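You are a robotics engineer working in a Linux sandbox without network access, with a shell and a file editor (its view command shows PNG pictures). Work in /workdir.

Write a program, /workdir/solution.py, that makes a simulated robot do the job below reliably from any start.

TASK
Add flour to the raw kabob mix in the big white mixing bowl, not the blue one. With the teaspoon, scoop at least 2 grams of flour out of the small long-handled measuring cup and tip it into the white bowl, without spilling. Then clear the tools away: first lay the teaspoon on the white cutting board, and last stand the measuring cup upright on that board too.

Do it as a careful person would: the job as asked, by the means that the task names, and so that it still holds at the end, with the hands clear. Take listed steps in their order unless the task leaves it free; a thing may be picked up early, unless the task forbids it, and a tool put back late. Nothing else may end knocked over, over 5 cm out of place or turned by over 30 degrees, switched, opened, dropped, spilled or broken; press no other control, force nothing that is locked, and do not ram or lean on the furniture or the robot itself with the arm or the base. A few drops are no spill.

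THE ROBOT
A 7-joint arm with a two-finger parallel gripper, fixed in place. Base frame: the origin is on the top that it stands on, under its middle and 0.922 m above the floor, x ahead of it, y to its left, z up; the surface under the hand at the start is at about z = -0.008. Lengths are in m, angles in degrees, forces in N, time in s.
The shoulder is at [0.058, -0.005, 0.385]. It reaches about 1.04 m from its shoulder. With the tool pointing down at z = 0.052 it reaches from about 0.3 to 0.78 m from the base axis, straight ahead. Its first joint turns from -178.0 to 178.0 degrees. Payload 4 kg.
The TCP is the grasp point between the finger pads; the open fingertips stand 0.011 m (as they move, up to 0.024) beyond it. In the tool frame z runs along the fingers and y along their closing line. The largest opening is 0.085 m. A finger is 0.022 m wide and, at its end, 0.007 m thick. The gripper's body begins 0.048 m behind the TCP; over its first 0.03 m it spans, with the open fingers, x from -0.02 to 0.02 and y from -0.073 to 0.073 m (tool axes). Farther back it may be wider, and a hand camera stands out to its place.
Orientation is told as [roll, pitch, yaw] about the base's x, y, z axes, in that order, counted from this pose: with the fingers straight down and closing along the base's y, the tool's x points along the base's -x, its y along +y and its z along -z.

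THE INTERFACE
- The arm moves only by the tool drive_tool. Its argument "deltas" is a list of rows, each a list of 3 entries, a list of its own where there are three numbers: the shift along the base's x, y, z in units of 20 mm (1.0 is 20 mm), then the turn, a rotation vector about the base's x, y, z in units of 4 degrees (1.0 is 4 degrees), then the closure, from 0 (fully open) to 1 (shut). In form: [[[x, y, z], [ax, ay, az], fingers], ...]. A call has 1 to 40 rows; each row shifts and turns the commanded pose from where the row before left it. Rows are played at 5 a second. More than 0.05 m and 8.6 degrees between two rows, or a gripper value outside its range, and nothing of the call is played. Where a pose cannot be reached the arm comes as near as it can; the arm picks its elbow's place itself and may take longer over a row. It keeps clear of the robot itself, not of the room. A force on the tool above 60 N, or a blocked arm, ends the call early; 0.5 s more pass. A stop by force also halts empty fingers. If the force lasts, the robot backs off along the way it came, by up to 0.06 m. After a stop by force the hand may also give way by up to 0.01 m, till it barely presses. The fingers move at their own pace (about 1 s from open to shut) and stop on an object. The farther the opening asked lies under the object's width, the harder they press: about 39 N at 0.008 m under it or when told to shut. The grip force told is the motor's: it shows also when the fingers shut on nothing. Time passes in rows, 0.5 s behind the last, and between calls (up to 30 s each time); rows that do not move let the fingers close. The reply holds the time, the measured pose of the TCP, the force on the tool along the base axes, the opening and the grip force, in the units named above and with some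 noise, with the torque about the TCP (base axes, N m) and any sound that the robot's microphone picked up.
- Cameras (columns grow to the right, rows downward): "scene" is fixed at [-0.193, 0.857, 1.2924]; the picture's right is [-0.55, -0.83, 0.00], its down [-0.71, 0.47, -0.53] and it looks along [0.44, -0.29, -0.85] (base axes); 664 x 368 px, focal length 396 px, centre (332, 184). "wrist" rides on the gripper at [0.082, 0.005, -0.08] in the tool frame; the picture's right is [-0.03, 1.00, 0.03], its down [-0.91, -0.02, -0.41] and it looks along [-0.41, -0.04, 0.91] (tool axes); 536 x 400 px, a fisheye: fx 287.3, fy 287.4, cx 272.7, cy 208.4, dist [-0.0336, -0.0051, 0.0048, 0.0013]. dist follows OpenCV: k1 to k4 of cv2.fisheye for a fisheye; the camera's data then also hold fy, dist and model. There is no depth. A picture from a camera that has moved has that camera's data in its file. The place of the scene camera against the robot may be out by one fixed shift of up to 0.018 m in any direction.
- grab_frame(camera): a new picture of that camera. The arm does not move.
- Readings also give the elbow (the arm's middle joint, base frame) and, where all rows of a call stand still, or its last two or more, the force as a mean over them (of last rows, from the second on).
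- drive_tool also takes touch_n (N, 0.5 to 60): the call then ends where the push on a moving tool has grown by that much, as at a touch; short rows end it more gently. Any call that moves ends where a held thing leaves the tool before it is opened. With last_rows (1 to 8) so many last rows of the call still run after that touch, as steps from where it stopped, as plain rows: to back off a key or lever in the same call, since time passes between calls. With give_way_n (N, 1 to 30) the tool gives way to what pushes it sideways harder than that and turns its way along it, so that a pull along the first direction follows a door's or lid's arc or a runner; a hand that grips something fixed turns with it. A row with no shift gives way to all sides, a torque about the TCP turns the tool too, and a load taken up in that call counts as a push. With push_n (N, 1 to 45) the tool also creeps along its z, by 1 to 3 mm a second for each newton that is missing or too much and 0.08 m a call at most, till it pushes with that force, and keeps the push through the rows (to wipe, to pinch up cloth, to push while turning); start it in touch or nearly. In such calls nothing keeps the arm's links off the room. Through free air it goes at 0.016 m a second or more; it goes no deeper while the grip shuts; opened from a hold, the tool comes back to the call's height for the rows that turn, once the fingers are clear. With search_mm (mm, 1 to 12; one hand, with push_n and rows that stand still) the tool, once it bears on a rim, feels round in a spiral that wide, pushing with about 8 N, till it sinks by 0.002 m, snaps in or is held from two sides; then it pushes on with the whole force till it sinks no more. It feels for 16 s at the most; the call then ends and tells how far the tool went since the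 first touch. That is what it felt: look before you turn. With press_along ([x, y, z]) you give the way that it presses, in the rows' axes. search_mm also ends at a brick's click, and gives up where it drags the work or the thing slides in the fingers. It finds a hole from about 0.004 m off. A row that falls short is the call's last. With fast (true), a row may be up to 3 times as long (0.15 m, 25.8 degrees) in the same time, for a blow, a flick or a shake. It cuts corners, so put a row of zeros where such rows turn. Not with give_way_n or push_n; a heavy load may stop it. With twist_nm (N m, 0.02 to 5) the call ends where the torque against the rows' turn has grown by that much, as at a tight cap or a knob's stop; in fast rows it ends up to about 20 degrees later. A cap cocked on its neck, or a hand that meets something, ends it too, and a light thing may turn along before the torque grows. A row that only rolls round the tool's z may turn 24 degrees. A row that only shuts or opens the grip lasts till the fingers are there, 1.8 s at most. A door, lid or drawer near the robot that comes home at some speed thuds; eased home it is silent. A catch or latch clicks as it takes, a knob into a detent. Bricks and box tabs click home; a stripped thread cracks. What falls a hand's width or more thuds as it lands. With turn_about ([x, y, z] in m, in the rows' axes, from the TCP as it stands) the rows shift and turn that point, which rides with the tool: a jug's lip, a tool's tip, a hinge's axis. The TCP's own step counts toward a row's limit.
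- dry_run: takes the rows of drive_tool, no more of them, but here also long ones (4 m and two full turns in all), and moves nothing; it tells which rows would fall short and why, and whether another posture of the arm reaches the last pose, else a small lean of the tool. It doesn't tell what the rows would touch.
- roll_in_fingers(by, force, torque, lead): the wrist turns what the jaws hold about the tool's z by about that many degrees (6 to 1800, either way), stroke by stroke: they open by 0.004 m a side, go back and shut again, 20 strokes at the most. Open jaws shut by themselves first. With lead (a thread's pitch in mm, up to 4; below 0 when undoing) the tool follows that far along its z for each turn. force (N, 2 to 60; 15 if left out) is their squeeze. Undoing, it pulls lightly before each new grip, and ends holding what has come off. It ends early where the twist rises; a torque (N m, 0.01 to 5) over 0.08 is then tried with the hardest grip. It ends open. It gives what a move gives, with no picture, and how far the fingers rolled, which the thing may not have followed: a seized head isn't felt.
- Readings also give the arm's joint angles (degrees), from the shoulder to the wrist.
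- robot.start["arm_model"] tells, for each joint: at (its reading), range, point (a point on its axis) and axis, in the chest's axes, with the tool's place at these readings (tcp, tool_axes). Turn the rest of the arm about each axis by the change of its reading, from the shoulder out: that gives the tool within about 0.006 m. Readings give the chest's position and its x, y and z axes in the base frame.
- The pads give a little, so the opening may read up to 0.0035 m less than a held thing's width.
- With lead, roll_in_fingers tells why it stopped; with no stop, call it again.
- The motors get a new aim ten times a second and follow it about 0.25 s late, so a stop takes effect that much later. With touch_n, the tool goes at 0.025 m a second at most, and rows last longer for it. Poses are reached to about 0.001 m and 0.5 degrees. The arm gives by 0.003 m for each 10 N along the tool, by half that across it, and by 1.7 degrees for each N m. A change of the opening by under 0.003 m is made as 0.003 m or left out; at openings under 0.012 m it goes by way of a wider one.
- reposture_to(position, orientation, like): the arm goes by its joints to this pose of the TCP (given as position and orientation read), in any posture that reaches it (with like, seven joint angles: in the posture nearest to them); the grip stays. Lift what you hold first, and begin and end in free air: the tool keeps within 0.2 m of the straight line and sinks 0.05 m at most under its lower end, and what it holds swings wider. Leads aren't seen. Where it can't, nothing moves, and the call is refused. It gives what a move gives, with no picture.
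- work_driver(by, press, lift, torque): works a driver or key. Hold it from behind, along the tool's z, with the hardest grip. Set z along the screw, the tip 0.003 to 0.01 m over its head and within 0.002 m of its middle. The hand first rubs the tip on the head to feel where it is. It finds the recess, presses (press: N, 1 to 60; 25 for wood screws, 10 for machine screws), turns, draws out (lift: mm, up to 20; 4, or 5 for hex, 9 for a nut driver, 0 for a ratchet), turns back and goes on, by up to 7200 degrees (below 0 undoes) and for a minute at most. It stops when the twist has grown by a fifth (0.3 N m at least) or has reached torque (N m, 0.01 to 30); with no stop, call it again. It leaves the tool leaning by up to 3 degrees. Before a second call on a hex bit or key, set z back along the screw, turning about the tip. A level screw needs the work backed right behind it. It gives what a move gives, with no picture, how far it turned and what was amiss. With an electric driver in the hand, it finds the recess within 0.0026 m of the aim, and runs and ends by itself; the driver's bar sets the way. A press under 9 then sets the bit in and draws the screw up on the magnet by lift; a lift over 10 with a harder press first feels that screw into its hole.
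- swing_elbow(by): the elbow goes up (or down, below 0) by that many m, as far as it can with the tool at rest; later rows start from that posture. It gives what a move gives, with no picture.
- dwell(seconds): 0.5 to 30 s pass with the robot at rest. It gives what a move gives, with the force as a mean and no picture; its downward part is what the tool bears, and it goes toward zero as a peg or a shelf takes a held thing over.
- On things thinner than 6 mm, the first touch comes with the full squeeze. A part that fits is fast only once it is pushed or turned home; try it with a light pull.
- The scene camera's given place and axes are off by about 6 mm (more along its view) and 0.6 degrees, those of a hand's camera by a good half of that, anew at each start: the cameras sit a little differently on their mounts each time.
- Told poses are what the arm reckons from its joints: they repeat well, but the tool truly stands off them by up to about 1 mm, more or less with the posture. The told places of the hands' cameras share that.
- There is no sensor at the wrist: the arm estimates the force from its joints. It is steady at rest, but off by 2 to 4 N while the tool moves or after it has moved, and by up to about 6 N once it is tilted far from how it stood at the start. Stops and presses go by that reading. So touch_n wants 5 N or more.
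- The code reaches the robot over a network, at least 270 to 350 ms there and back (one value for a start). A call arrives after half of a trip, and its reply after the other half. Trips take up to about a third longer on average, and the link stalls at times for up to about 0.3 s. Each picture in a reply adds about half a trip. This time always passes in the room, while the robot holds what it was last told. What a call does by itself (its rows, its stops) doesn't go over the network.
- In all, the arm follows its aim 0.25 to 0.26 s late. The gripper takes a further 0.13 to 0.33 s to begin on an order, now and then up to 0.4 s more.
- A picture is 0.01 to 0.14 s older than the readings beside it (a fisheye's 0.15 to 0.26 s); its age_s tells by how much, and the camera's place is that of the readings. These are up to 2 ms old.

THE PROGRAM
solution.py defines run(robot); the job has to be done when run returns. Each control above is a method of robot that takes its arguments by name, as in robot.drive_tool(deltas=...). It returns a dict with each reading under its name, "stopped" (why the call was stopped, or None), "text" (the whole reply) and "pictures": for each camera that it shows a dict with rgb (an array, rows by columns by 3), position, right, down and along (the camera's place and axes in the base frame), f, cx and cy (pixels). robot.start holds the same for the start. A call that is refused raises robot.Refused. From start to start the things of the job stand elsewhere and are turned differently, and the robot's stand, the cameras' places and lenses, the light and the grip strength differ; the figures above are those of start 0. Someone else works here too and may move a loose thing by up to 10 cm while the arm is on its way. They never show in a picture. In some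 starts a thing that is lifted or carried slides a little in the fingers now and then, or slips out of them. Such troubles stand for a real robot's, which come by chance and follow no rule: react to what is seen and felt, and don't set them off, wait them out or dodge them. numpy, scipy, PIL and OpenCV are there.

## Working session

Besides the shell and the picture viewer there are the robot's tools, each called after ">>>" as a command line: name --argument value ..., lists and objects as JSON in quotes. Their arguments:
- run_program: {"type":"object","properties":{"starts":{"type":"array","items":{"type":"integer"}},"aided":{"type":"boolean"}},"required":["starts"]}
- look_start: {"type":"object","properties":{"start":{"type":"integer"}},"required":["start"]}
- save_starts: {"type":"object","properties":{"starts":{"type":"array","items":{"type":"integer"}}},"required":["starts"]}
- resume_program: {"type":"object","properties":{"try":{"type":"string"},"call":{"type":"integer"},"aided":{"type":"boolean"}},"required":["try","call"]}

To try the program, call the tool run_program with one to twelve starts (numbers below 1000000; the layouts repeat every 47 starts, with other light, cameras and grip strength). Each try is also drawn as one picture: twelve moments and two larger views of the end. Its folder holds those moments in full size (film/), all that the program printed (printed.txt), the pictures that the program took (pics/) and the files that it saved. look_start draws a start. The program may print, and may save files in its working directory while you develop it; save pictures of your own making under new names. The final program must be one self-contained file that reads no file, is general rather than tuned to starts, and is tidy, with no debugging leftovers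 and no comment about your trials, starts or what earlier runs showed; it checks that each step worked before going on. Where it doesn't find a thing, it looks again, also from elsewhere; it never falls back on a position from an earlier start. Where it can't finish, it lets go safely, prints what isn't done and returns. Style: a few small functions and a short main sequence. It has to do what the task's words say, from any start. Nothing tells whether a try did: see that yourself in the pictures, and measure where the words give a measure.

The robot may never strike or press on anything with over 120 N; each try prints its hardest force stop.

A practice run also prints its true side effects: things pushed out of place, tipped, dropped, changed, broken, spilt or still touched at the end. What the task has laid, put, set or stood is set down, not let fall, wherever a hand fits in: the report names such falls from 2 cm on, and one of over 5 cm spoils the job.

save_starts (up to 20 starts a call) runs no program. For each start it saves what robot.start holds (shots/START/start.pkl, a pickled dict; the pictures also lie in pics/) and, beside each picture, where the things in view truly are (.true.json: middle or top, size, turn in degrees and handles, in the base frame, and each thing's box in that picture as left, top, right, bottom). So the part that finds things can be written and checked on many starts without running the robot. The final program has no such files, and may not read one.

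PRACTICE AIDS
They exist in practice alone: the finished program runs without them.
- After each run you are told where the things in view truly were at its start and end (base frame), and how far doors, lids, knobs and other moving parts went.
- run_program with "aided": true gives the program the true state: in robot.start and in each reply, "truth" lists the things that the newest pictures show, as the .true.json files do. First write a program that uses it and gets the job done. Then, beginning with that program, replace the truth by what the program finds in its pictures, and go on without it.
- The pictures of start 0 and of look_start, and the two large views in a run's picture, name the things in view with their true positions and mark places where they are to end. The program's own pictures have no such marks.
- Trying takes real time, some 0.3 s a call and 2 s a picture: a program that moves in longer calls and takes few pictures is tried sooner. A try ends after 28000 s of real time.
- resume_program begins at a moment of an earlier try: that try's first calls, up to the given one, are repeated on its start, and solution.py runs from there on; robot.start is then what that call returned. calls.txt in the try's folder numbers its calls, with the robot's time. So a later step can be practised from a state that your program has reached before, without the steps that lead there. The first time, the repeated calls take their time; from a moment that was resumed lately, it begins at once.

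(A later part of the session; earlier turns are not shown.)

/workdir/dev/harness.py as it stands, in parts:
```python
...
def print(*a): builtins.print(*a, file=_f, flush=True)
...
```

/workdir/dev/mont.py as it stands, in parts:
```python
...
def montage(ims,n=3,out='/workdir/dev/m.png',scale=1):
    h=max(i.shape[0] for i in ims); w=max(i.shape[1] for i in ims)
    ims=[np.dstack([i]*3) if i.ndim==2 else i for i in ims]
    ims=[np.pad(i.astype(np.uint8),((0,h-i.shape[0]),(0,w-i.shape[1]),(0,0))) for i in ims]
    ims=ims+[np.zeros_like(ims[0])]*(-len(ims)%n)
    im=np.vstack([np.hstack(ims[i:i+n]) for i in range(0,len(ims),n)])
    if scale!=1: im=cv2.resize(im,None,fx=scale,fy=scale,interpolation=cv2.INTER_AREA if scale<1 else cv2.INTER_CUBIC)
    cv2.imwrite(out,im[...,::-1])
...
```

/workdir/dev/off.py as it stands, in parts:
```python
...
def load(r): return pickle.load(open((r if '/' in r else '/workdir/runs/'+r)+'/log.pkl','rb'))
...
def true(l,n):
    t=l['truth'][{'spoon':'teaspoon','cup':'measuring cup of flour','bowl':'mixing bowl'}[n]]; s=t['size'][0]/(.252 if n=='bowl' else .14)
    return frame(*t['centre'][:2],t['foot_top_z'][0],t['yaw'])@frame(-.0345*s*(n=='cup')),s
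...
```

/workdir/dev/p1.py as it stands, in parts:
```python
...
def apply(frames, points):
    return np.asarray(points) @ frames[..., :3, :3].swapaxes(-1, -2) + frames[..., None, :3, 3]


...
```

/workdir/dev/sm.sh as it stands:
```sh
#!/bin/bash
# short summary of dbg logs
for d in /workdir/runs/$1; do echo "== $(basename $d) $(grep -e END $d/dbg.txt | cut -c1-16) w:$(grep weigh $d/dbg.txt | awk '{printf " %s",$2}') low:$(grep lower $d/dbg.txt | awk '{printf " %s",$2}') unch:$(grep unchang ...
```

>>> run_program --starts '[1,2,13,18,27,33,20,14]' --aided true

```text
start 1: the program ran to its end; ended at 295 s after 126 calls; force stops 0; side effects: none; picture: runs/014_start1/film.png
truly, at the start (base frame, m): teaspoon middle [0.555, 0.627, -0.003], turned -120.0 degrees; measuring cup of flour middle [0.455, 0.412, 0.012], turned 149.0 degrees; mixing bowl middle [0.739, 0.234, 0.047], turned -169.0 degrees; cutting board middle [0.288, 0.869, -0.004], turned -39.0 degrees; pastry brush middle [0.508, 0.053, -0.004], turned 153.0 degrees; raw kabob mix middle [0.739, 0.234, 0.016]
truly, at the end (base frame, m): teaspoon middle [0.536, 0.44, -0.003], turned -49.0 degrees; measuring cup of flour middle [0.455, 0.412, 0.012], turned 149.0 degrees; mixing bowl middle [0.739, 0.234, 0.047], turned -169.0 degrees; cutting board middle [0.288, 0.869, -0.004], turned -39.0 degrees; bamboo skewer middle [0.394, 0.705, 0.004], turned 50.0 degrees; bamboo skewer middle [0.391, 0.711, 0.004], turned 50.0 degrees; bamboo skewer middle [0.382, 0.711, 0.004], turned 51.0 degrees; bamboo skewer middle [0.379, 0.717, 0.004], turned 52.0 degrees; bamboo skewer middle [0.376, 0.724, 0.004], turned 53.0 degrees; piece of red onion middle [0.472, 0.812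, 0.009], turned 61.0 degrees; tomato wedge middle [0.388, 0.798, 0.015], turned 121.0 degrees; piece of green pepper middle [0.335, 0.786, 0.014], turned -100.0 degrees; piece of green pepper middle [0.368, 0.81, 0.013], turned -103.0 degrees; raw kabob mix middle [0.739, 0.234, 0.016]; tomato wedge middle [0.429, 0.838, 0.015], turned -71.0 degrees; piece of red onion middle [0.509, 0.862, 0.009], turned 41.0 degrees

start 2: the program ran to its end; ended at 307 s after 117 calls; force stops 0; side effects: none; picture: runs/014_start2/film.png
truly, at the start (base frame, m): teaspoon middle [0.59, 0.416, -0.001], turned 37.0 degrees; measuring cup of flour middle [0.645, 0.229, 0.015], turned 41.0 degrees; mixing bowl middle [0.862, 0.058, 0.051], turned 74.0 degrees; cutting board middle [0.352, 0.677, -0.002], turned -50.0 degrees; piece of green pepper middle [0.348, 0.62, 0.013], turned -53.0 degrees; piece of green pepper middle [0.386, 0.577, 0.015], turned -112.0 degrees; short zucchini piece middle [0.31, 0.672, 0.016], turned -178.0 degrees; bamboo skewer middle [0.416, 0.501, 0.006], turned 41.0 degrees; piece of green pepper middle [0.359, 0.66, 0.017], turned -86.0 degrees; bamboo skewer middle [0.419, 0.493, 0.006], turned 41.0 degrees; bamboo skewer middle [0.421, 0.486, 0.006], turned 40.0 degrees; bamboo skewer middle [0.43, 0.484, 0.006], turned 39.0 degrees; bamboo skewer middle [0.433, 0.476, 0.006], turned 38.0 degrees; piece of green pepper middle [0.425, 0.593, 0.016], turned -115.0 degrees; piece of green pepper middle [0.355, 0.697, 0.023], turned -98.0 degrees; piece of green pepper middle [0.305, 0.718, 0.012], turned -57.0 degrees
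truly, at the end (base frame, m): teaspoon middle [0.183, 0.734, 0.011], turned 18.0 degrees; measuring cup of flour middle [0.219, 0.642, 0.027], turned -55.0 degrees; mixing bowl middle [0.862, 0.058, 0.051], turned 74.0 degrees; cutting board middle [0.352, 0.677, -0.002], turned -50.0 degrees; short zucchini piece middle [0.31, 0.672, 0.016], turned -178.0 degrees; piece of green pepper middle [0.305, 0.718, 0.012], turned -57.0 degrees; piece of green pepper middle [0.355, 0.697, 0.023], turned -99.0 degrees; piece of green pepper middle [0.359, 0.66, 0.017], turned -86.0 degrees; piece of green pepper middle [0.348, 0.62, 0.013], turned -53.0 degrees; piece of green pepper middle [0.355, 0.728, 0.014], turned -123.0 degrees; piece of green pepper middle [0.374, 0.705, 0.017], turned -133.0 degrees; piece of green pepper middle [0.382, 0.664, 0.013], turned -26.0 degrees; thick zucchini chunk middle [0.359, 0.808, 0.024], turned -110.0 degrees; skin-on zucchini slice middle [0.301, 0.842, 0.012], turned -92.0 degrees; piece of green pepper middle [0.386, 0.577, 0.015], turned -112.0 degrees; piece of green pepper middle [0.403, 0.636, 0.012], turned -75.0 degrees

start 13: the program ran to its end; ended at 391 s after 155 calls; force stops 0; side effects: mixing bowl was pushed out of place; picture: runs/014_start13/film.png
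truly, at the start (base frame, m): teaspoon middle [0.366, 0.297, 0.005], turned 48.0 degrees; measuring cup of flour middle [0.406, 0.181, 0.02], turned -131.0 degrees; mixing bowl middle [0.637, 0.084, 0.055], turned 124.0 degrees; cutting board middle [0.313, 0.738, 0.004], turned -47.0 degrees; piece of green pepper middle [0.314, 0.683, 0.018], turned -48.0 degrees; piece of green pepper middle [0.353, 0.644, 0.021], turned -108.0 degrees; short zucchini piece middle [0.274, 0.731, 0.021], turned -174.0 degrees; bamboo skewer middle [0.388, 0.573, 0.011], turned 45.0 degrees; bamboo skewer middle [0.391, 0.566, 0.011], turned 44.0 degrees; bamboo skewer middle [0.394, 0.559, 0.011], turned 43.0 degrees; bamboo skewer middle [0.402, 0.558, 0.011], turned 42.0 degrees; piece of green pepper middle [0.325, 0.719, 0.024], turned -79.0 degrees; bamboo skewer middle [0.405, 0.551, 0.011], turned 41.0 degrees; piece of green pepper middle [0.389, 0.661, 0.021], turned -111.0 degrees; piece of green pepper middle [0.315, 0.754, 0.029], turned -93.0 degrees; piece of green pepper middle [0.263, 0.774, 0.017], turned -56.0 degrees
truly, at the end (base frame, m): teaspoon middle [0.159, 0.739, 0.016], turned 123.0 degrees; measuring cup of flour middle [0.294, 0.612, 0.031], turned 117.0 degrees; mixing bowl middle [0.579, 0.124, 0.055], turned 125.0 degrees; cutting board middle [0.313, 0.738, 0.004], turned -47.0 degrees; piece of green pepper middle [0.353, 0.644, 0.021], turned -108.0 degrees; bamboo skewer middle [0.388, 0.573, 0.011], turned 45.0 degrees; bamboo skewer middle [0.391, 0.566, 0.011], turned 44.0 degrees; bamboo skewer middle [0.394, 0.559, 0.011], turned 43.0 degrees; piece of green pepper middle [0.314, 0.683, 0.018], turned -48.0 degrees; bamboo skewer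 middle [0.402, 0.558, 0.011], turned 42.0 degrees; piece of green pepper middle [0.389, 0.661, 0.021], turned -111.0 degrees; bamboo skewer middle [0.405, 0.551, 0.011], turned 41.0 degrees; tomato wedge middle [0.408, 0.646, 0.022], turned 113.0 degrees; piece of green pepper middle [0.325, 0.719, 0.024], turned -79.0 degrees; piece of green pepper middle [0.365, 0.7, 0.017], turned -72.0 degrees; short zucchini piece middle [0.274, 0.731, 0.021], turned -174.0 degrees

start 18: the program ran to its end; ended at 244 s after 92 calls; force stops 0; side effects: none; picture: runs/014_start18/film.png
truly, at the start (base frame, m): teaspoon middle [0.546, 0.567, 0.006], turned 25.0 degrees; measuring cup of flour middle [0.515, 0.385, 0.021], turned 128.0 degrees; mixing bowl middle [0.826, 0.391, 0.055], turned 50.0 degrees; cutting board middle [0.336, 0.842, 0.005], turned -43.0 degrees; pastry brush middle [0.489, 0.058, 0.005], turned 100.0 degrees; pillar candle middle [0.791, -0.019, 0.359], turned -59.0 degrees
truly, at the end (base frame, m): teaspoon middle [0.214, 0.847, 0.018], turned 86.0 degrees; measuring cup of flour middle [0.308, 0.723, 0.032], turned -45.0 degrees; mixing bowl middle [0.826, 0.391, 0.055], turned 50.0 degrees; cutting board middle [0.336, 0.842, 0.005], turned -43.0 degrees; piece of green pepper middle [0.34, 0.788, 0.019], turned -45.0 degrees; piece of green pepper middle [0.381, 0.752, 0.022], turned -104.0 degrees; short zucchini piece middle [0.297, 0.832, 0.023], turned -170.0 degrees; piece of green pepper middle [0.345, 0.827, 0.024], turned -79.0 degrees; piece of green pepper middle [0.337, 0.861, 0.029], turned -90.0 degrees; piece of green pepper middle [0.391, 0.809, 0.019], turned -68.0 degrees; piece of green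 pepper middle [0.417, 0.772, 0.022], turned -107.0 degrees; piece of green pepper middle [0.367, 0.834, 0.019], turned -18.0 degrees; bamboo skewer middle [0.42, 0.684, 0.013], turned 49.0 degrees; bamboo skewer middle [0.423, 0.677, 0.013], turned 48.0 degrees; piece of green pepper middle [0.286, 0.875, 0.019], turned -50.0 degrees; bamboo skewer middle [0.426, 0.67, 0.013], turned 47.0 degrees

start 27: the program ran to its end; ended at 178 s after 66 calls; force stops 0; side effects: none; picture: runs/014_start27/film.png
truly, at the start (base frame, m): teaspoon middle [0.294, 0.398, 0.002], turned 147.0 degrees; measuring cup of flour middle [0.13, 0.268, 0.017], turned 157.0 degrees; mixing bowl middle [0.357, 0.028, 0.051], turned 12.0 degrees; cutting board middle [0.252, 0.727, 0.001], turned -84.0 degrees; piece of red onion middle [0.34, 0.545, 0.014], turned 16.0 degrees; bamboo skewer middle [0.213, 0.525, 0.009], turned 4.0 degrees; piece of red onion middle [0.4, 0.554, 0.014], turned -4.0 degrees; bamboo skewer middle [0.215, 0.532, 0.009], turned 5.0 degrees; bamboo skewer middle [0.209, 0.538, 0.009], turned 6.0 degrees; bamboo skewer middle [0.211, 0.546, 0.009], turned 7.0 degrees; tomato wedge middle [0.328, 0.597, 0.02], turned -116.0 degrees; bamboo skewer middle [0.213, 0.553, 0.009], turned 8.0 degrees; tomato wedge middle [0.273, 0.598, 0.02], turned 76.0 degrees; tomato wedge middle [0.366, 0.597, 0.02], turned -109.0 degrees; piece of green pepper middle [0.266, 0.621, 0.019], turned -148.0 degrees; piece of green pepper middle [0.313, 0.647, 0.022], turned -117.0 degrees
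truly, at the end (base frame, m): teaspoon middle [0.294, 0.398, 0.002], turned 147.0 degrees; measuring cup of flour middle [0.13, 0.268, 0.017], turned 157.0 degrees; mixing bowl middle [0.357, 0.028, 0.051], turned 12.0 degrees; cutting board middle [0.252, 0.727, 0.001], turned -84.0 degrees; bamboo skewer middle [0.213, 0.525, 0.009], turned 4.0 degrees; bamboo skewer middle [0.215, 0.532, 0.009], turned 5.0 degrees; bamboo skewer middle [0.209, 0.538, 0.009], turned 6.0 degrees; bamboo skewer middle [0.211, 0.546, 0.009], turned 7.0 degrees; bamboo skewer middle [0.213, 0.553, 0.009], turned 8.0 degrees; pastry brush middle [-0.163, 0.027, 0.001], turned 100.0 degrees; raw kabob mix middle [0.357, 0.028, 0.021]; piece of red onion middle [0.34, 0.545, 0.014], turned 16.0 degrees; tomato wedge middle [0.273, 0.598, 0.02], turned 76.0 degrees; piece of green pepper middle [0.228, 0.629, 0.018], turned -145.0 degrees

start 33: the program ran to its end; ended at 291 s after 119 calls; force stops 0; side effects: none; picture: runs/014_start33/film.png
truly, at the start (base frame, m): teaspoon middle [0.467, 0.517, 0.003], turned 48.0 degrees; measuring cup of flour middle [0.615, 0.577, 0.018], turned 59.0 degrees; mixing bowl middle [0.761, 0.344, 0.053], turned -167.0 degrees; cutting board middle [0.244, 0.801, 0.001], turned -39.0 degrees; pastry brush middle [0.473, 0.006, 0.001], turned 109.0 degrees; pillar candle middle [0.782, -0.051, 0.373], turned 2.0 degrees; potted orchid middle [0.874, 0.083, 0.505], turned -57.0 degrees; bowl of cilantro chutney middle [0.507, -0.189, 0.025], turned -39.0 degrees
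truly, at the end (base frame, m): teaspoon middle [0.091, 0.764, 0.014], turned 148.0 degrees; measuring cup of flour middle [0.239, 0.655, 0.029], turned 138.0 degrees; mixing bowl middle [0.761, 0.344, 0.053], turned -167.0 degrees; cutting board middle [0.244, 0.801, 0.001], turned -39.0 degrees; piece of green pepper middle [0.293, 0.714, 0.018], turned -100.0 degrees; bamboo skewer middle [0.335, 0.649, 0.009], turned 53.0 degrees; bamboo skewer middle [0.338, 0.642, 0.009], turned 52.0 degrees; bamboo skewer middle [0.342, 0.636, 0.009], turned 51.0 degrees; bamboo skewer middle [0.351, 0.636, 0.009], turned 51.0 degrees; bamboo skewer middle [0.354, 0.629, 0.009], turned 50.0 degrees; piece of green pepper middle [0.25, 0.746, 0.016], turned -41.0 degrees; piece of green pepper middle [0.328, 0.738, 0.019], turned -102.0 degrees; tomato wedge middle [0.349, 0.727, 0.02], turned 121.0 degrees; piece of green pepper middle [0.3, 0.773, 0.015], turned -63.0 degrees; piece of green pepper middle [0.254, 0.786, 0.02], turned -74.0 degrees; short zucchini piece middle [0.206, 0.786, 0.02], turned -166.0 degrees

start 20: the program ran to its end; ended at 336 s after 146 calls; force stops 0; side effects: none; picture: runs/014_start20/film.png
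truly, at the start (base frame, m): teaspoon middle [0.487, 0.481, 0.004], turned 58.0 degrees; measuring cup of flour middle [0.572, 0.43, 0.019], turned -151.0 degrees; mixing bowl middle [0.778, 0.302, 0.054], turned -42.0 degrees; cutting board middle [0.296, 0.773, 0.002], turned -43.0 degrees; raw kabob mix middle [0.778, 0.303, 0.023]; pastry brush middle [0.411, -0.065, 0.002], turned 137.0 degrees; pillar candle middle [0.733, -0.132, 0.372], turned -61.0 degrees
truly, at the end (base frame, m): teaspoon middle [0.139, 0.764, 0.015], turned 127.0 degrees; measuring cup of flour middle [0.207, 0.713, 0.03], turned 121.0 degrees; mixing bowl middle [0.778, 0.302, 0.054], turned -42.0 degrees; cutting board middle [0.295, 0.773, 0.002], turned -43.0 degrees; short zucchini piece middle [0.256, 0.764, 0.021], turned -171.0 degrees; piece of green pepper middle [0.299, 0.718, 0.017], turned -45.0 degrees; piece of green pepper middle [0.304, 0.758, 0.021], turned -79.0 degrees; piece of green pepper middle [0.341, 0.682, 0.019], turned -105.0 degrees; piece of green pepper middle [0.296, 0.792, 0.027], turned -91.0 degrees; piece of green pepper middle [0.326, 0.764, 0.016], turned -19.0 degrees; piece of green pepper middle [0.245, 0.808, 0.016], turned -50.0 degrees; piece of green pepper middle [0.35, 0.739, 0.016], turned -68.0 degrees; piece of green pepper middle [0.312, 0.802, 0.021], turned -128.0 degrees; piece of green pepper middle [0.377, 0.701, 0.02], turned -108.0 degrees; piece of green pepper middle [0.292, 0.823, 0.019], turned -115.0 degrees; bamboo skewer middle [0.38, 0.612, 0.01], turned 49.0 degrees

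start 14: the program ran to its end; ended at 210 s after 80 calls; force stops 0; side effects: none; picture: runs/014_start14/film.png
truly, at the start (base frame, m): teaspoon middle [0.444, 0.236, 0.002], turned -176.0 degrees; measuring cup of flour middle [0.67, 0.313, 0.017], turned 12.0 degrees; mixing bowl middle [0.673, 0.001, 0.053], turned 119.0 degrees; cutting board middle [0.375, 0.684, 0.001], turned -51.0 degrees; bamboo skewer middle [0.448, 0.488, 0.009], turned 37.0 degrees; bamboo skewer middle [0.437, 0.497, 0.009], turned 39.0 degrees; bamboo skewer middle [0.446, 0.495, 0.009], turned 38.0 degrees; bamboo skewer middle [0.435, 0.504, 0.009], turned 40.0 degrees; bamboo skewer middle [0.433, 0.512, 0.009], turned 40.0 degrees; piece of green pepper middle [0.405, 0.586, 0.019], turned -113.0 degrees; tomato wedge middle [0.463, 0.585, 0.021], turned 109.0 degrees; piece of green pepper middle [0.444, 0.601, 0.019], turned -116.0 degrees; piece of green pepper middle [0.369, 0.628, 0.015], turned -54.0 degrees; piece of green pepper middle [0.424, 0.643, 0.015], turned -76.0 degrees; piece of green pepper middle [0.38, 0.667, 0.02], turned -87.0 degrees; piece of red onion middle [0.552, 0.579, 0.015], turned 49.0 degrees
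truly, at the end (base frame, m): teaspoon middle [0.213, 0.742, 0.014], turned 16.0 degrees; measuring cup of flour middle [0.248, 0.655, 0.029], turned -51.0 degrees; mixing bowl middle [0.673, 0.001, 0.053], turned 119.0 degrees; cutting board middle [0.375, 0.684, 0.001], turned -51.0 degrees; short zucchini piece middle [0.334, 0.679, 0.02], turned -179.0 degrees; piece of green pepper middle [0.33, 0.725, 0.015], turned -58.0 degrees; piece of green pepper middle [0.378, 0.703, 0.025], turned -97.0 degrees; piece of green pepper middle [0.38, 0.667, 0.02], turned -87.0 degrees; piece of green pepper middle [0.369, 0.628, 0.015], turned -54.0 degrees; piece of green pepper middle [0.379, 0.734, 0.017], turned -124.0 degrees; piece of green pepper middle [0.397, 0.711, 0.021], turned -137.0 degrees; piece of green pepper middle [0.404, 0.671, 0.015], turned -27.0 degrees; piece of green pepper middle [0.405, 0.586, 0.019], turned -113.0 degrees; piece of green pepper middle [0.424, 0.643, 0.015], turned -76.0 degrees; thick zucchini chunk middle [0.385, 0.811, 0.027], turned -111.0 degrees; skin-on zucchini slice middle [0.33, 0.845, 0.016], turned -93.0 degrees
```

```bash
cd /workdir && dev/sm.sh '014*'
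```

```text
== 014_start1 END 295.3 0.0 w: low: 0.6 0.0 -1.2 -0.0 -1.3 -0.0 -1.3 unch: z: -0.0091 -0.01
   #11 take_spoon/reach_for/insist     check teaspoon False [0.06] ([-42.4, 51.2, 0.9], 6.2, 0.007) -1
   #11 take_spoon/reach_for/insist Trouble: the teaspoon is not where it was
   #15 take_spoon/reach_for/insist     STOPPED drive_tool stopped in row 3: the held thing left the tool; the commanded pose is now the measured one [62.1, 79.3, 3.7, 42.1, 27.5, 72.1, -121.0]
   #15 take_spoon/reach_for/insist Trouble: stopped in row 3: the held thing left the tool; the commanded pose is now the measured one
   #17 take_spoon/lift/insist     STOPPED drive_tool stopped in row 7: the held thing left the tool; the commanded pose is now the measured one [59.2, 74.7, 4.1, 47.6, 28.4, 69.6, -118.6]
   #17 take_spoon/lift/insist Trouble: stopped in row 7: the held thing left the tool; the commanded pose is now the measured one
   #21 take_spoon/reach_for/insist     STOPPED drive_tool stopped in row 3: the held thing left the tool; the commanded pose is now the measured one [61.7, 81.1, 0.4, 38.3, 30.4, 75.1, -122.0]
   #21 take_spoon/reach_for/insist Trouble: stopped in row 3: the held thing left the tool; the commanded pose is now the measured one
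   #23 take_spoon/lift/insist     STOPPED drive_tool stopped in row 6: the held thing left the tool; the commanded pose is now the measured one [59.8, 76.5, 4.0, 44.8, 28.1, 71.2, -119.4]
   #23 take_spoon/lift/insist Trouble: stopped in row 6: the held thing left the tool; the commanded pose is now the measured one
   #27 take_spoon/reach_for/insist     STOPPED drive_tool stopped in row 3: the held thing left the tool; the commanded pose is now the measured one [62.2, 81.7, 1.0, 36.4, 29.5, 76.7, -122.0]
   #27 take_spoon/reach_for/insist Trouble: stopped in row 3: the held thing left the tool; the commanded pose is now the measured one
   #27 take_spoon/reach_for/insist Not done: adding the flour, laying the teaspoon on the board, standing the cup on the board
== 014_start13 END 391.1 4.3178 w: 2.01 1.41 0.9 low: 3.4 0.9 -0.0 -0.6 0.8 1.8 0.4 unch: 0.99 0.93 z: -0.0022 -0.002
   #9 take_spoon/lift/insist     check teaspoon False [0.06] ([62.2, 23.3, -1.2], 1.2, 0.008) -1
   #9 take_spoon/lift/insist Trouble: the teaspoon is not where it was
   #25 add_flour/pour/check_hold     check white bowl False [0.09] ([-64.5, -24.2, 0.3], -173.0, 0.014) 0
   #26 attempt/add_flour/pour Trouble: the white bowl is not where it was
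   #30 add_flour/scoop/insist     check measuring cup False [0.21] ([-1.0, -1.3, -0.2], 0.0, 0.008) 0
   #30 add_flour/scoop/insist     !!! OVERRIDE
== 014_start14 END 209.5 4.2358 w: 4.24 low: 1.1 2.7 1.0 unch: 0.98 0.97 z: -0.0055 -0.005
== 014_start18 END 243.7 4.1872 w: 3.32 0.86 low: -0.3 0.7 0.5 unch: 0.98 0.98 z: 0.0004 -0.001
== 014_start2 END 306.7 3.6363 w: 2.1 1.53 low: 2.5 -0.1 2.1 3.7 5.8 unch: 0.97 0.99 z: -0.0109 -0.008
   #14 add_flour/scoop/check_hold Trouble: the spoon has slid in the fingers
== 014_start20 END 336.1 3.6520 w: 3.65 low: -0.2 -1.4 -0.2 -1.9 -1.7 -0.4 2.4 0.7 unch: 1.0 0.97 z: -0.0028 -0.003
   #9 take_spoon/lift/insist     check teaspoon False [0.03] ([32.3, -48.3, 0.2], 1.7, 0.008) -6
   #9 take_spoon/lift/insist Trouble: the teaspoon is not where it was
   #19 attempt/add_flour/pour     STOPPED drive_tool stopped in row 25: the held thing left the tool; the commanded pose is now the measured one [57.2, 57.8, -5.5, 79.7, 33.4, 8.8, -33.4]
   #19 attempt/add_flour/pour     TEXT drive_tool heard: thud [57.2, 57.8, -5.5, 79.7, 33.4, 8.8, -33.4]
   #19 attempt/add_flour/pour Trouble: stopped in row 25: the held thing left the tool; the commanded pose is now the measured one
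   #23 take_spoon/reach_for/insist     STOPPED drive_tool stopped in row 3: the held thing left the tool; the commanded pose is now the measured one [73.2, 64.2, 16.4, 85.9, 25.5, 3.7, -57.1]
   #23 take_spoon/reach_for/insist Trouble: stopped in row 3: the held thing left the tool; the commanded pose is now the measured one
   #24 take_spoon/reach_for/insist     STOPPED drive_tool stopped in row 3: the held thing left the tool; the commanded pose is now the measured one [73.8, 64.1, 17.1, 85.9, 25.2, 4.1, -58.6]
   #24 take_spoon/reach_for/insist Trouble: stopped in row 3: the held thing left the tool; the commanded pose is now the measured one
== 014_start27 END 177.8 0.0 w: low: unch: z:
   #1 survey/scan/look_at     REFUSED reposture_to it found no way there; nothing moved
   #2 survey/scan/look_at     REFUSED reposture_to it found no way there; nothing moved
   #2 survey/scan/look_at     TEXT drive_tool out of reach, approached as far as the arm can: row 15 (row 15: the arm would meet the robot's body; short by 0.005 m and 2.0 degrees) [94.7, 38.2, -4
   #2 survey/scan/look_at Trouble: the arm fell short
   #4 survey/scan/look_at     REFUSED reposture_to it found no way there; nothing moved
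   #5 survey/scan/look_at     REFUSED reposture_to it found no way there; nothing moved
   #5 survey/scan/look_at     TEXT drive_tool out of reach, approached as far as the arm can: row 15 (row 15: the arm would meet the robot's body; short by 0.005 m and 2.0 degrees) [94.6, 38.1, -4
   #5 survey/scan/look_at Trouble: the arm fell short
   #7 survey/scan/look_at     REFUSED reposture_to it found no way there; nothing moved
   #8 survey/scan/look_at     REFUSED reposture_to it found no way there; nothing moved
   #8 survey/scan/look_at     TEXT drive_tool out of reach, approached as far as the arm can: row 15 (row 15: the arm would meet the robot's body; short by 0.005 m and 2.0 degrees) [95.0, 38.2, -4
   #8 survey/scan/look_at Trouble: the arm fell short
   #10 survey/scan/look_at     REFUSED reposture_to it found no way there; nothing moved
   #11 survey/scan/look_at     REFUSED reposture_to it found no way there; nothing moved
   #11 survey/scan/look_at     TEXT drive_tool out of reach, approached as far as the arm can: row 15 (row 15: the arm would meet the robot's body; short by 0.005 m and 2.0 degrees) [94.9, 38.0, -4
   #11 survey/scan/look_at Trouble: the arm fell short
   #13 survey/scan/look_at     REFUSED reposture_to it found no way there; nothing moved
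   #14 survey/scan/look_at     REFUSED reposture_to it found no way there; nothing moved
   #14 survey/scan/look_at     TEXT drive_tool out of reach, approached as far as the arm can: row 15 (row 15: the arm would meet the robot's body; short by 0.005 m and 2.0 degrees) [94.6, 38.2, -4
   #14 survey/scan/look_at Trouble: the arm fell short
   #16 survey/scan/look_at     REFUSED reposture_to it found no way there; nothing moved
   #17 survey/scan/look_at     REFUSED reposture_to it found no way there; nothing moved
   #17 survey/scan/look_at     TEXT drive_tool out of reach, approached as far as the arm can: row 15 (row 15: the arm would meet the robot's body; short by 0.005 m and 2.0 degrees) [94.6, 38.2, -4
   #17 survey/scan/look_at Trouble: the arm fell short
   #17 survey/scan/look_at Not done: finding the things, adding the flour, laying the teaspoon on the board, standing the cup on the board
== 014_start33 END 290.7 3.5664 w: 2.36 1.21 low: 0.2 -1.3 0.2 0.8 20.8 unch: 1.0 0.99 z: -0.0041 -0.004
   #9 take_spoon/lift/insist     check teaspoon False [0.04] ([18.5, 88.5, -0.1], -0.0, 0.01) -2
   #9 take_spoon/lift/insist Trouble: the teaspoon is not where it was
```

```bash
cd /workdir && cut -c1-150 runs/014_start13/dbg.txt | sed -n 8,62p; cat > dev/t9.py <<'E'
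from off import *
L=load('014_start13')
for i,l in enumerate(L[:27]): print(i,l['truth']['mixing bowl']['centre'],l['truth']['teaspoon']['centre'],l['truth']['teaspoon']['tilt'],l['hand'][:3,3])
E
cd dev; python3 t9.py
```

```text
    spot white bowl True [0.38 0.1  0.08] ([0.4, 0.7, 0.3], -172.0, 0.014) 0
    spot measuring cup True [0.49 0.16 0.12] ([-0.8, -1.1, -0.2], 0.0, 0.008) 0
    spot teaspoon True [0.29 0.17 0.17] ([-0.8, 0.8, -0.2], -0.1, 0.003) 0
    board (array([5., 6., 6.]), -1.0)
#6 get_ready/see_board/look_at 50.3 [ 82  53  -1  52   5  63 -20] 0.0853
#7 get_ready/see_board/look_at 53.2 [ 70  40  -1  79   5  49 -21] 0.0853
    best take_spoon room 18 [[4.0, -28.0, 1.0], [3.0, -38.0, 2.0]]
#8 take_spoon/reach_for/insist 62.5 [ 14  55 -40 137 -42 -39  57] 0.0853
    check teaspoon True [0.33] ([-1.3, -0.2, -0.2], 1.2, 0.008) -1
    lower 3.4
#9 take_spoon/lift/insist 71.3 [ 14  66 -37 136 -33 -47  55] 0.0237
    check teaspoon False [0.06] ([62.2, 23.3, -1.2], 1.2, 0.008) -1
Trouble: the teaspoon is not where it was
#10 get_ready/seek/look_at 83.3 [ 21  25  -1 115 -32  48  85] 0.0853
#11 get_ready/seek/look_at 89.1 [ 46  12   3 126  -1  30   2] 0.0853
#12 get_ready/seek/look_at 94.9 [ 67  25   1 114  32  47 -84] 0.0853
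    spot teaspoon True [0.29 0.29 0.26] ([-0.8, 0.2, -0.2], 2.1, 0.004) -1
    best take_spoon room 19 [[11.0, -11.0, -1.0], [5.0, -22.0, 4.0]]
#13 take_spoon/reach_for/insist 108.3 [ 33  42  -5 137  -6 -10  17] 0.0853
    check teaspoon True [0.34] ([-1.2, -0.6, -0.2], 1.7, -0.003) -4
    lower 0.9
#14 take_spoon/lift/insist 117.1 [ 31  53  -7 136  -8 -21  20] 0.0239
    check teaspoon True [0.48] ([-2.5, -0.6, -0.2], 0.6, 0.021) -6
    best turn_spoon room 17 [[24.0, 30.0, -100.0], [61.0, 37.0, -149.0]]
    lower -0.0
#15 add_flour/turn_spoon/put_down 143.7 [ 50  49   6 101  16  29 -92] 0.0853
    check teaspoon True [0.32] ([-2.8, -2.0, -0.2], 0.9, 0.017) -8
    best take_spoon room 17 [[54.0, 41.0, -141.0], [61.0, 37.0, -149.0]]
#16 take_spoon/reach_for/insist 150.8 [  64   54    6  102   49   37 -136] 0.0853
    check teaspoon True [0.36] ([-1.1, -2.4, -0.2], 0.9, 0.011) -10
    lower -0.6
#17 take_spoon/level_spoon/insist 163.8 [  64   54    7  102   48   36 -135] 0.0497
    check teaspoon True [0.3] ([-1.4, -0.7, -0.2], -0.0, 0.017) 0
    lower 0.8
#18 take_spoon/lift/insist 172.2 [  66   62   10  100   50   31 -141] 0.0237
    check teaspoon True [0.3] ([-2.8, -0.5, -0.2], -0.4, 0.017) -1
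    best scoop room 26 [[-47.0, 37.0, -46.0], [33.0, 60.0, -152.0]]
#19 add_flour/scoop/check_hold 185.8 [ 14  41  -3 112 -43  37 -48] 0.0073
    hold [0.32] [1.1 0.1 1.7] [ 0.4 -0.7 -0.3] [1.3 0.8 1.3] -1.0
#20 add_flour/scoop/insist 185.8 [ 14  41  -3 112 -43  37 -48] 0.0073
    check measuring cup True [0.61] ([-1.3, -1.2, -0.2], 0.0, 0.008) 0
    best way_to_pour room 32 [[30.0, 73.0, -144.0], [-88.0, 37.0, -29.0]]
#21 add_flour/pour/check_hold 207.9 [  47   75   52   43  -15   89 -108] 0.0068
    hold [0.43] [ 3.9 -0.3  0.4] [1.8 3.8 0.3] [ 0.7  0.5 -0.8] -3.3
    check white bowl True [0.53] ([1.5, 0.4, 0.3], -172.0, 0.014) 0
#22 attempt/add_flour/pour 218.3 [  47   75   52   42  -14   89 -109] 0.0068
    weigh 2.01
    best scoop room 24 [[-52.0, 39.0, -37.0], [33.0, 55.0, -151.0]]
#23 add_flour/scoop/check_hold 226.8 [ 11  42  -3 113 -49  38 -39] 0.0068
    hold [0.39] [ 8.  -0.9  0.5] [ 1.6  3.6 -2.7] [1.4 0.1 1.8] -1.3
#24 add_flour/scoop/insist 226.8 [ 11  42  -3 113 -49  38 -39] 0.0068
    check measuring cup True [0.61] ([-1.0, -1.3, -0.2], 0.0, 0.008) 0
    best way_to_pour room 37 [[27.0, 70.0, -138.0], [-89.0, 43.0, -22.0]]
#25 add_flour/pour/check_hold 248.8 [  45   73   52   46  -18   87 -104] 0.0068
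    hold [0.39] [ 6.3 -1.2 -0.4] [ 1.6  5.7 -2.6] [0.2 0.1 0.1] -1.0
0 [0.637, 0.084, 0.055] [0.366, 0.297, 0.005] 0 [0.364 0.599 0.311]
1 [0.637, 0.084, 0.055] [0.366, 0.297, 0.005] 0 [0.57  0.353 0.198]
2 [0.637, 0.084, 0.055] [0.366, 0.297, 0.005] 0 [0.375 0.357 0.232]
3 [0.637, 0.084, 0.055] [0.366, 0.297, 0.005] 0 [0.485 0.306 0.183]
4 [0.637, 0.084, 0.055] [0.366, 0.297, 0.005] 0 [0.475 0.267 0.232]
5 [0.637, 0.084, 0.055] [0.366, 0.297, 0.005] 0 [0.623 0.235 0.297]
6 [0.637, 0.084, 0.055] [0.366, 0.297, 0.005] 0 [0.17  0.695 0.25 ]
7 [0.637, 0.084, 0.055] [0.366, 0.297, 0.005] 0 [0.28  0.568 0.25 ]
8 [0.637, 0.084, 0.055] [0.366, 0.297, 0.005] 0 [0.352 0.283 0.083]
9 [0.637, 0.084, 0.055] [0.341, 0.234, 0.006] 35 [0.352 0.281 0.027]
10 [0.637, 0.084, 0.055] [0.345, 0.229, 0.005] 13 [0.356 0.251 0.242]
11 [0.637, 0.084, 0.055] [0.345, 0.229, 0.005] 13 [0.318 0.253 0.259]
12 [0.637, 0.084, 0.055] [0.345, 0.229, 0.005] 13 [0.32  0.293 0.241]
13 [0.637, 0.084, 0.055] [0.345, 0.229, 0.005] 13 [0.334 0.218 0.083]
14 [0.637, 0.084, 0.055] [0.345, 0.229, 0.005] 13 [0.335 0.218 0.025]
15 [0.637, 0.084, 0.055] [0.456, 0.304, 0.005] 13 [0.443 0.311 0.085]
16 [0.637, 0.084, 0.055] [0.456, 0.304, 0.005] 13 [0.433 0.317 0.083]
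17 [0.637, 0.084, 0.055] [0.455, 0.303, 0.005] 0 [0.434 0.315 0.083]
18 [0.637, 0.084, 0.055] [0.455, 0.303, 0.005] 0 [0.434 0.315 0.025]
19 [0.637, 0.084, 0.055] [0.414, 0.248, 0.117] 58 [0.414 0.244 0.147]
20 [0.637, 0.084, 0.055] [0.415, 0.248, 0.117] 58 [0.414 0.244 0.147]
21 [0.637, 0.084, 0.055] [0.638, 0.158, 0.152] 6 [0.637 0.179 0.17 ]
22 [0.637, 0.084, 0.055] [0.639, 0.161, 0.151] 5 [0.639 0.179 0.17 ]
23 [0.579, 0.124, 0.055] [0.414, 0.25, 0.121] 57 [0.415 0.242 0.143]
24 [0.579, 0.124, 0.055] [0.414, 0.25, 0.121] 57 [0.415 0.242 0.143]
25 [0.579, 0.124, 0.055] [0.637, 0.155, 0.153] 6 [0.637 0.172 0.172]
26 [0.579, 0.124, 0.055] [0.618, 0.148, 0.28] 6 [0.618 0.165 0.298]
```

```bash
cd /workdir && cut -c1-130 runs/014_start1/dbg.txt | sed -n 14,52p; grep -A30 lay_spoon runs/014_start33/dbg.txt | cut -c1-130 | tail -14
```

```text
    best take_spoon room 19 [[-4.0, 48.0, 12.0], [-5.0, 44.0, 12.0]]
#8 take_spoon/reach_for/insist 58.9 [50 75 -2 38 -2 47 12] 0.0851
    check teaspoon True [0.35] ([-0.8, -0.4, 0.9], 0.0, 0.014) -1
    lower 0.6
#9 take_spoon/lift/insist 67.8 [50 81 -2 36 -2 44 12] 0.0239
    check teaspoon True [0.16] ([-0.6, 1.7, 0.9], 1.8, 0.011) 9
    best turn_spoon room 16 [[-20.0, 76.0, 107.0], [33.0, 75.0, -112.0]]
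    lower 0.0
#10 add_flour/turn_spoon/put_down 90.5 [ 31  80 -27  31   7  74  99] 0.0851
    check teaspoon True [0.4] ([0.6, 0.3, 0.9], 0.2, 0.007) -1
    best take_spoon room 16 [[28.0, 77.0, -109.0], [29.0, 75.0, -111.0]]
#11 take_spoon/reach_for/insist 105.8 [  59   79    3   32   25   76 -108] 0.0851
    check teaspoon False [0.06] ([-42.4, 51.2, 0.9], 6.2, 0.007) -1
Trouble: the teaspoon is not where it was
#12 get_ready/seek/look_at 121.1 [ 31  53  -3  58 -23  67  57] 0.0851
#13 get_ready/seek/look_at 125.5 [44 43  0 73  0 53  1] 0.0851
#14 get_ready/seek/look_at 129.9 [ 58  52   2  61  24  66 -56] 0.0851
    spot teaspoon True [0.27 0.26 0.22] ([1.1, 0.8, 0.9], 0.5, 0.002) -1
    best take_spoon room 5 [[33.0, 71.0, -120.0], [33.0, 68.0, -122.0]]
#15 take_spoon/reach_for/insist 140.6 [  59   73    4   49   29   70 -118] 0.0851
    check teaspoon True [0.4] ([-1.5, 1.4, 0.9], -0.3, -0.0) 11
    lower -1.2
    STOPPED drive_tool stopped in row 3: the held thing left the tool; the commanded pose is now the measured one [62.1, 79.3, 3.7
Trouble: stopped in row 3: the held thing left the tool; the commanded pose is now the measured one
    best take_spoon room 6 [[32.0, 72.0, -120.0], [33.0, 69.0, -122.0]]
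#16 take_spoon/reach_for/insist 160.6 [  59   74    3   48   29   71 -119] 0.0847
    check teaspoon True [0.31] ([-1.8, -0.1, 0.9], 0.2, 0.01) -1
    lower -0.0
#17 take_spoon/lift/insist 169.6 [  59   80    4   45   29   68 -120] 0.0239
    check teaspoon True [0.34] ([-2.3, -0.1, 0.9], 0.1, 0.02) -4
    STOPPED drive_tool stopped in row 7: the held thing left the tool; the commanded pose is now the measured one [59.2, 74.7, 4.1
Trouble: stopped in row 7: the held thing left the tool; the commanded pose is now the measured one
#18 get_ready/seek/look_at 192.5 [ 26  47  -2  71 -25  62  62] 0.0851
#19 get_ready/seek/look_at 197.1 [41 36  0 85  0 47  1] 0.0851
#20 get_ready/seek/look_at 201.8 [ 57  46   2  74  26  60 -62] 0.0851
    spot teaspoon True [0.33 0.26 0.22] ([-0.1, 0.8, 0.9], -1.4, 0.009) -4
    best take_spoon room 11 [[31.0, 76.0, -121.0], [32.0, 73.0, -123.0]]
#21 take_spoon/reach_for/insist 212.4 [  58   75    0   44   31   75 -121] 0.0851
    check teaspoon True [0.36] ([-1.1, 1.5, 0.9], 0.1, 0.007) 10
#26 get_ready/see_board/look_at 251.0 [ 85  61  -4  36   7  71 -19] 0.0847
#27 get_ready/see_board/look_at 254.0 [ 75  46   0  69   4  54 -20] 0.0847
    best plan_cup room 7 [[-4.0, 58.0, 16.0], [-15.0, 51.0, 80.0]]
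#28 stand_cup/reach_for/insist 260.8 [44 76 -1 32 -3 61 16] 0.0847
    check measuring cup True [0.49] ([0.4, -1.0, -0.1], -0.6, -0.006) 0
#29 stand_cup/lift/insist 265.2 [44 81 -1 31 -3 56 17] 0.0847
    check measuring cup True [0.49] ([-0.7, -1.4, -0.1], -0.6, -0.006) 0
    best plan_cup room 41 [[-15.0, 51.0, 80.0], [-15.0, 51.0, 80.0]]
#30 attempt/stand_cup/put_down 276.0 [ 58  66 -21  58  10  54  66] 0.0709
    unchanged 0.99 11105
    lower 20.8
#31 attempt/stand_cup/put_down 288.4 [ 58  66 -22  57  10  55  66] 0.0851
    check measuring cup True [0.48] ([-0.2, -2.3, -0.1], -0.0, -0.006) 0
END 290.7 3.5664623658301045
```

```bash
cd /workdir/dev && cat > t9.py <<'E'
from off import *
ims=[]
for r in sorted(glob.glob('../runs/014*')):
    L=load(r)
    for i,l in enumerate(L):
        if l['held']=='measuring cup':
            t=l['truth']['measuring cup of flour']; print(r[8:],i,l['gap'],apply(inv(l['est']['measuring cup'][0]),[t['centre']])*1000-[34.5,0,22],t['tilt'])
            if '33' in r: ims.append(l['pic']['rgb'])
L=load('014_start1')
for i,l in enumerate(L[8:],8): t=l['truth']['teaspoon']; print(i,l['tag'],t['centre'],t['tilt'],t['yaw'],l['hand'][:3,3], Rotation.from_matrix((inv(true(l,'spoon')[0])@l['hand'])[:3,:3]).as_euler('ZXY',degrees=True).round())
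ims+=[L[i]['pic']['rgb'] for i in (17,23)]
montage(ims,3)
E
python3 t9.py; tail -14 ../runs/014_start33/calls.txt | tr '\n' ';'; sed -n 60,82p ../runs/014_start1/calls.txt | tr '\n' ';'
```

```text
014_start13 39 0.0681 [[ 2.015 -1.42   0.513]] 0
014_start14 20 0.0703 [[1.266 1.03  0.618]] 0
014_start18 24 0.0662 [[-1.999  1.703 -1.337]] 0
014_start2 28 0.0719 [[ 0.765 -1.972 -5.248]] 5
014_start20 33 0.0695 [[-0.158 -0.318 -1.248]] 0
014_start33 30 0.0709 [[ -3.479   0.297 -22.716]] 10
8 take_spoon/reach_for/insist [0.555, 0.627, -0.003] 0 -120.0 [0.556 0.628 0.077] [-180.    0.  -20.]
9 take_spoon/lift/insist [0.555, 0.627, -0.003] 0 -120.0 [0.555 0.628 0.017] [-180.    0.  -20.]
10 add_flour/turn_spoon/put_down [0.55, 0.493, -0.003] 0 -42.0 [0.549 0.494 0.078] [-180.   -0.  -20.]
11 take_spoon/reach_for/insist [0.541, 0.427, -0.003] 18 -48.0 [0.535 0.507 0.078] [  6.   0. -28.]
12 get_ready/seek/look_at [0.541, 0.427, -0.003] 18 -48.0 [0.541 0.445 0.239] [131.  13. -20.]
13 get_ready/seek/look_at [0.541, 0.427, -0.003] 18 -48.0 [0.509 0.446 0.257] [ 94.  -0. -12.]
14 get_ready/seek/look_at [0.541, 0.427, -0.003] 18 -48.0 [0.504 0.476 0.24 ] [ 56. -13. -20.]
15 take_spoon/reach_for/insist [0.541, 0.427, -0.003] 18 -48.0 [0.527 0.444 0.077] [  0.  -0. -32.]
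16 take_spoon/reach_for/insist [0.543, 0.429, -0.003] 0 -48.0 [0.525 0.446 0.077] [ -0.  -0. -32.]
17 take_spoon/lift/insist [0.543, 0.429, -0.003] 0 -48.0 [0.526 0.448 0.017] [  0.  -0. -32.]
18 get_ready/seek/look_at [0.536, 0.436, -0.003] 18 -49.0 [0.531 0.384 0.239] [129.  13. -19.]
19 get_ready/seek/look_at [0.536, 0.436, -0.003] 18 -49.0 [0.497 0.387 0.257] [ 91.   0. -12.]
20 get_ready/seek/look_at [0.536, 0.436, -0.003] 18 -49.0 [0.494 0.419 0.24 ] [ 53. -13. -20.]
21 take_spoon/reach_for/insist [0.536, 0.436, -0.003] 18 -49.0 [0.522 0.455 0.077] [ -1.   0. -32.]
22 take_spoon/reach_for/insist [0.538, 0.437, -0.003] 5 -49.0 [0.521 0.456 0.077] [ -0.  -0. -32.]
23 take_spoon/lift/insist [0.538, 0.437, -0.003] 5 -49.0 [0.521 0.456 0.018] [  0.   0. -32.]
24 get_ready/seek/look_at [0.534, 0.438, -0.003] 18 -49.0 [0.526 0.391 0.238] [130.  13. -20.]
25 get_ready/seek/look_at [0.534, 0.438, -0.003] 18 -49.0 [0.493 0.394 0.257] [ 92.   0. -12.]
26 get_ready/seek/look_at [0.534, 0.438, -0.003] 18 -49.0 [0.489 0.425 0.24 ] [ 54. -13. -20.]
27 take_spoon/reach_for/insist [0.534, 0.438, -0.003] 18 -49.0 [0.52  0.457 0.078] [ -1.   0. -32.]
106 265.6 s grab_frame;107 267.9 s drive_tool;108 270.3 s drive_tool;109 276.0 s drive_tool;110 276.4 s grab_frame;111 278.0 s drive_tool;112 280.3 s drive_tool;113 281.9 s drive_tool;114 283.6 s drive_tool;115 285.4 s drive_tool;116 287.1 s drive_tool;117 288.4 s drive_tool;118 288.8 s grab_frame;119 290.7 s drive_tool;60 148.9 s drive_tool;61 150.1 s drive_tool;62 151.7 s drive_tool;63 153.8 s drive_tool;64 156.0 s drive_tool;65 157.6 s drive_tool;66 158.8 s reposture_to;67 160.6 s drive_tool;68 160.9 s grab_frame;69 163.4 s drive_tool;70 165.0 s drive_tool;71 168.6 s drive_tool;72 169.6 s drive_tool;73 169.9 s grab_frame;74 172.3 s drive_tool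;75 174.2 s drive_tool;76 175.4 s drive_tool;77 177.2 s drive_tool;78 178.9 s drive_tool;79 181.1 s drive_tool;80 182.7 s drive_tool;81 192.5 s reposture_to;82 192.8 s grab_frame;
```

View /workdir/dev/m.png

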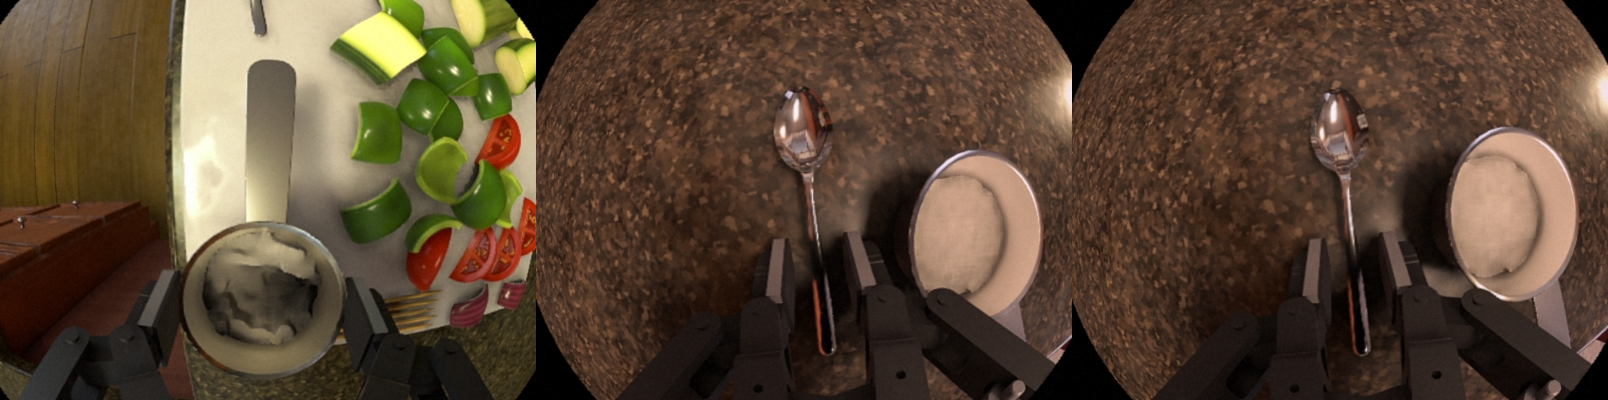

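```bash
cd /workdir && cat > solution.py <<'E'
import numpy as np
def run(robot):
    def show(tag,r):
        g=robot.grab_frame(camera='wrist'); t=[t for t in g['truth'] if t['name']=='teaspoon']
        print(tag,r['time_s'],r['finger_gap'],r['gripper_force'],r['stopped'] and r['stopped'][:50],t and ((np.array(t[0]['centre'])-g['position'])*1000).round(1).tolist(),t and t[0]['tilt'])
    z=[0,0,0]
    show('shut',robot.drive_tool(deltas=[[z,z,1]]*2))
    show('wait',robot.dwell(seconds=4))
    for i in range(8): show('up',robot.drive_tool(deltas=[[[0,0,.4],z,1]]))
    show('wait',robot.dwell(seconds=10))
E
```

```text
(no output)
```

>>> resume_program --try "014_start1" --call 73 --aided true

```text
start 1: the program crashed; ended at 173 s after 2 calls; force stops 0; side effects: teaspoon is still touched; picture: runs/015_start1/film.png
truly, at the start (base frame, m): teaspoon middle [0.555, 0.627, -0.003], turned -120.0 degrees; measuring cup of flour middle [0.455, 0.412, 0.012], turned 149.0 degrees; mixing bowl middle [0.739, 0.234, 0.047], turned -169.0 degrees; cutting board middle [0.288, 0.869, -0.004], turned -39.0 degrees; pastry brush middle [0.508, 0.053, -0.004], turned 153.0 degrees; raw kabob mix middle [0.739, 0.234, 0.016]
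truly, at the end (base frame, m): teaspoon middle [0.543, 0.429, -0.003], turned -47.0 degrees; measuring cup of flour middle [0.455, 0.412, 0.012], turned 149.0 degrees; mixing bowl middle [0.739, 0.234, 0.047], turned -169.0 degrees; cutting board middle [0.288, 0.869, -0.004], turned -39.0 degrees; bamboo skewer middle [0.394, 0.705, 0.004], turned 50.0 degrees; bamboo skewer middle [0.391, 0.711, 0.004], turned 50.0 degrees; bamboo skewer middle [0.382, 0.711, 0.004], turned 51.0 degrees; raw kabob mix middle [0.739, 0.234, 0.016]; bamboo skewer middle [0.379, 0.717, 0.004], turned 52.0 degrees; bamboo skewer middle [0.376, 0.724, 0.004], turned 53.0 degrees; piece of red onion middle [0.472, 0.812, 0.009], turned 61.0 degrees; tomato wedge middle [0.388, 0.798, 0.015], turned 121.0 degrees; piece of green pepper middle [0.335, 0.786, 0.014], turned -100.0 degrees; pastry brush middle [0.508, 0.053, -0.004], turned 153.0 degrees; piece of green pepper middle [0.368, 0.81, 0.013], turned -103.0 degrees; tomato wedge middle [0.429, 0.838, 0.015], turned -71.0 degrees
Traceback (most recent call last):
  File "solution.py", line 7, in run
    show('shut',robot.drive_tool(deltas=[[z,z,1]]*2))
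    ~~~~^^^^^^^^^^^^^^^^^^^^^^^^^^^^^^^^^^^^^^^^^^^^^
  File "solution.py", line 5, in show
    print(tag,r['time_s'],r['finger_gap'],r['gripper_force'],r['stopped'] and r['stopped'][:50],t and ((np.array(t[0]['centre'])-g['position'])*1000).round(1).tolist(),t and t[0]['tilt'])
                                                                                                                                 ~^^^^^^^^^^^^
KeyError: 'position'
```

```bash
cd /workdir && sed -i "s/g\['position'\]/r['position']/" solution.py
```

```text
(no output)
```

>>> resume_program --try "014_start1" --call 73 --aided true

```text
start 1: the program ran to its end; ended at 203 s after 22 calls; force stops 0; side effects: teaspoon is still touched; picture: runs/016_start1/film.png
truly, at the start (base frame, m): teaspoon middle [0.555, 0.627, -0.003], turned -120.0 degrees; measuring cup of flour middle [0.455, 0.412, 0.012], turned 149.0 degrees; mixing bowl middle [0.739, 0.234, 0.047], turned -169.0 degrees; cutting board middle [0.288, 0.869, -0.004], turned -39.0 degrees; pastry brush middle [0.508, 0.053, -0.004], turned 153.0 degrees; raw kabob mix middle [0.739, 0.234, 0.016]
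truly, at the end (base frame, m): teaspoon middle [0.542, 0.428, 0.06], turned -48.0 degrees; measuring cup of flour middle [0.455, 0.412, 0.012], turned 149.0 degrees; mixing bowl middle [0.739, 0.234, 0.047], turned -169.0 degrees; cutting board middle [0.288, 0.869, -0.004], turned -39.0 degrees; bamboo skewer middle [0.394, 0.705, 0.004], turned 50.0 degrees; bamboo skewer middle [0.391, 0.711, 0.004], turned 50.0 degrees; raw kabob mix middle [0.739, 0.234, 0.016]; bamboo skewer middle [0.382, 0.711, 0.004], turned 51.0 degrees; bamboo skewer middle [0.379, 0.717, 0.004], turned 52.0 degrees; bamboo skewer middle [0.376, 0.724, 0.004], turned 53.0 degrees; piece of red onion middle [0.472, 0.812, 0.009], turned 61.0 degrees; tomato wedge middle [0.388, 0.798, 0.015], turned 121.0 degrees; piece of green pepper middle [0.335, 0.786, 0.014], turned -100.0 degrees; pastry brush middle [0.508, 0.053, -0.004], turned 153.0 degrees; piece of green pepper middle [0.368, 0.81, 0.013], turned -103.0 degrees; tomato wedge middle [0.429, 0.838, 0.015], turned -71.0 degrees
shut 172.3 0.0072 96.3 None [17.2, -18.7, -20.6] 1
wait 177.6 0.0072 96.0 None [17.2, -18.7, -20.6] 1
up 179.8 0.0072 96.4 None [16.5, -19.4, -20.9] 1
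up 181.3 0.0072 95.9 None [16.6, -18.0, -20.0] 1
up 182.9 0.0072 95.7 None [17.4, -18.6, -20.4] 1
up 185.2 0.0072 96.2 None [17.3, -18.5, -20.7] 1
up 186.7 0.0072 96.5 None [17.2, -20.3, -21.1] 1
up 188.3 0.0072 96.6 None [17.0, -19.1, -20.4] 1
up 189.8 0.0072 96.4 None [16.5, -19.3, -20.2] 1
up 191.2 0.0072 96.7 None [16.4, -18.9, -21.3] 1
wait 202.5 0.0072 96.0 None [16.5, -19.9, -20.9] 1
```

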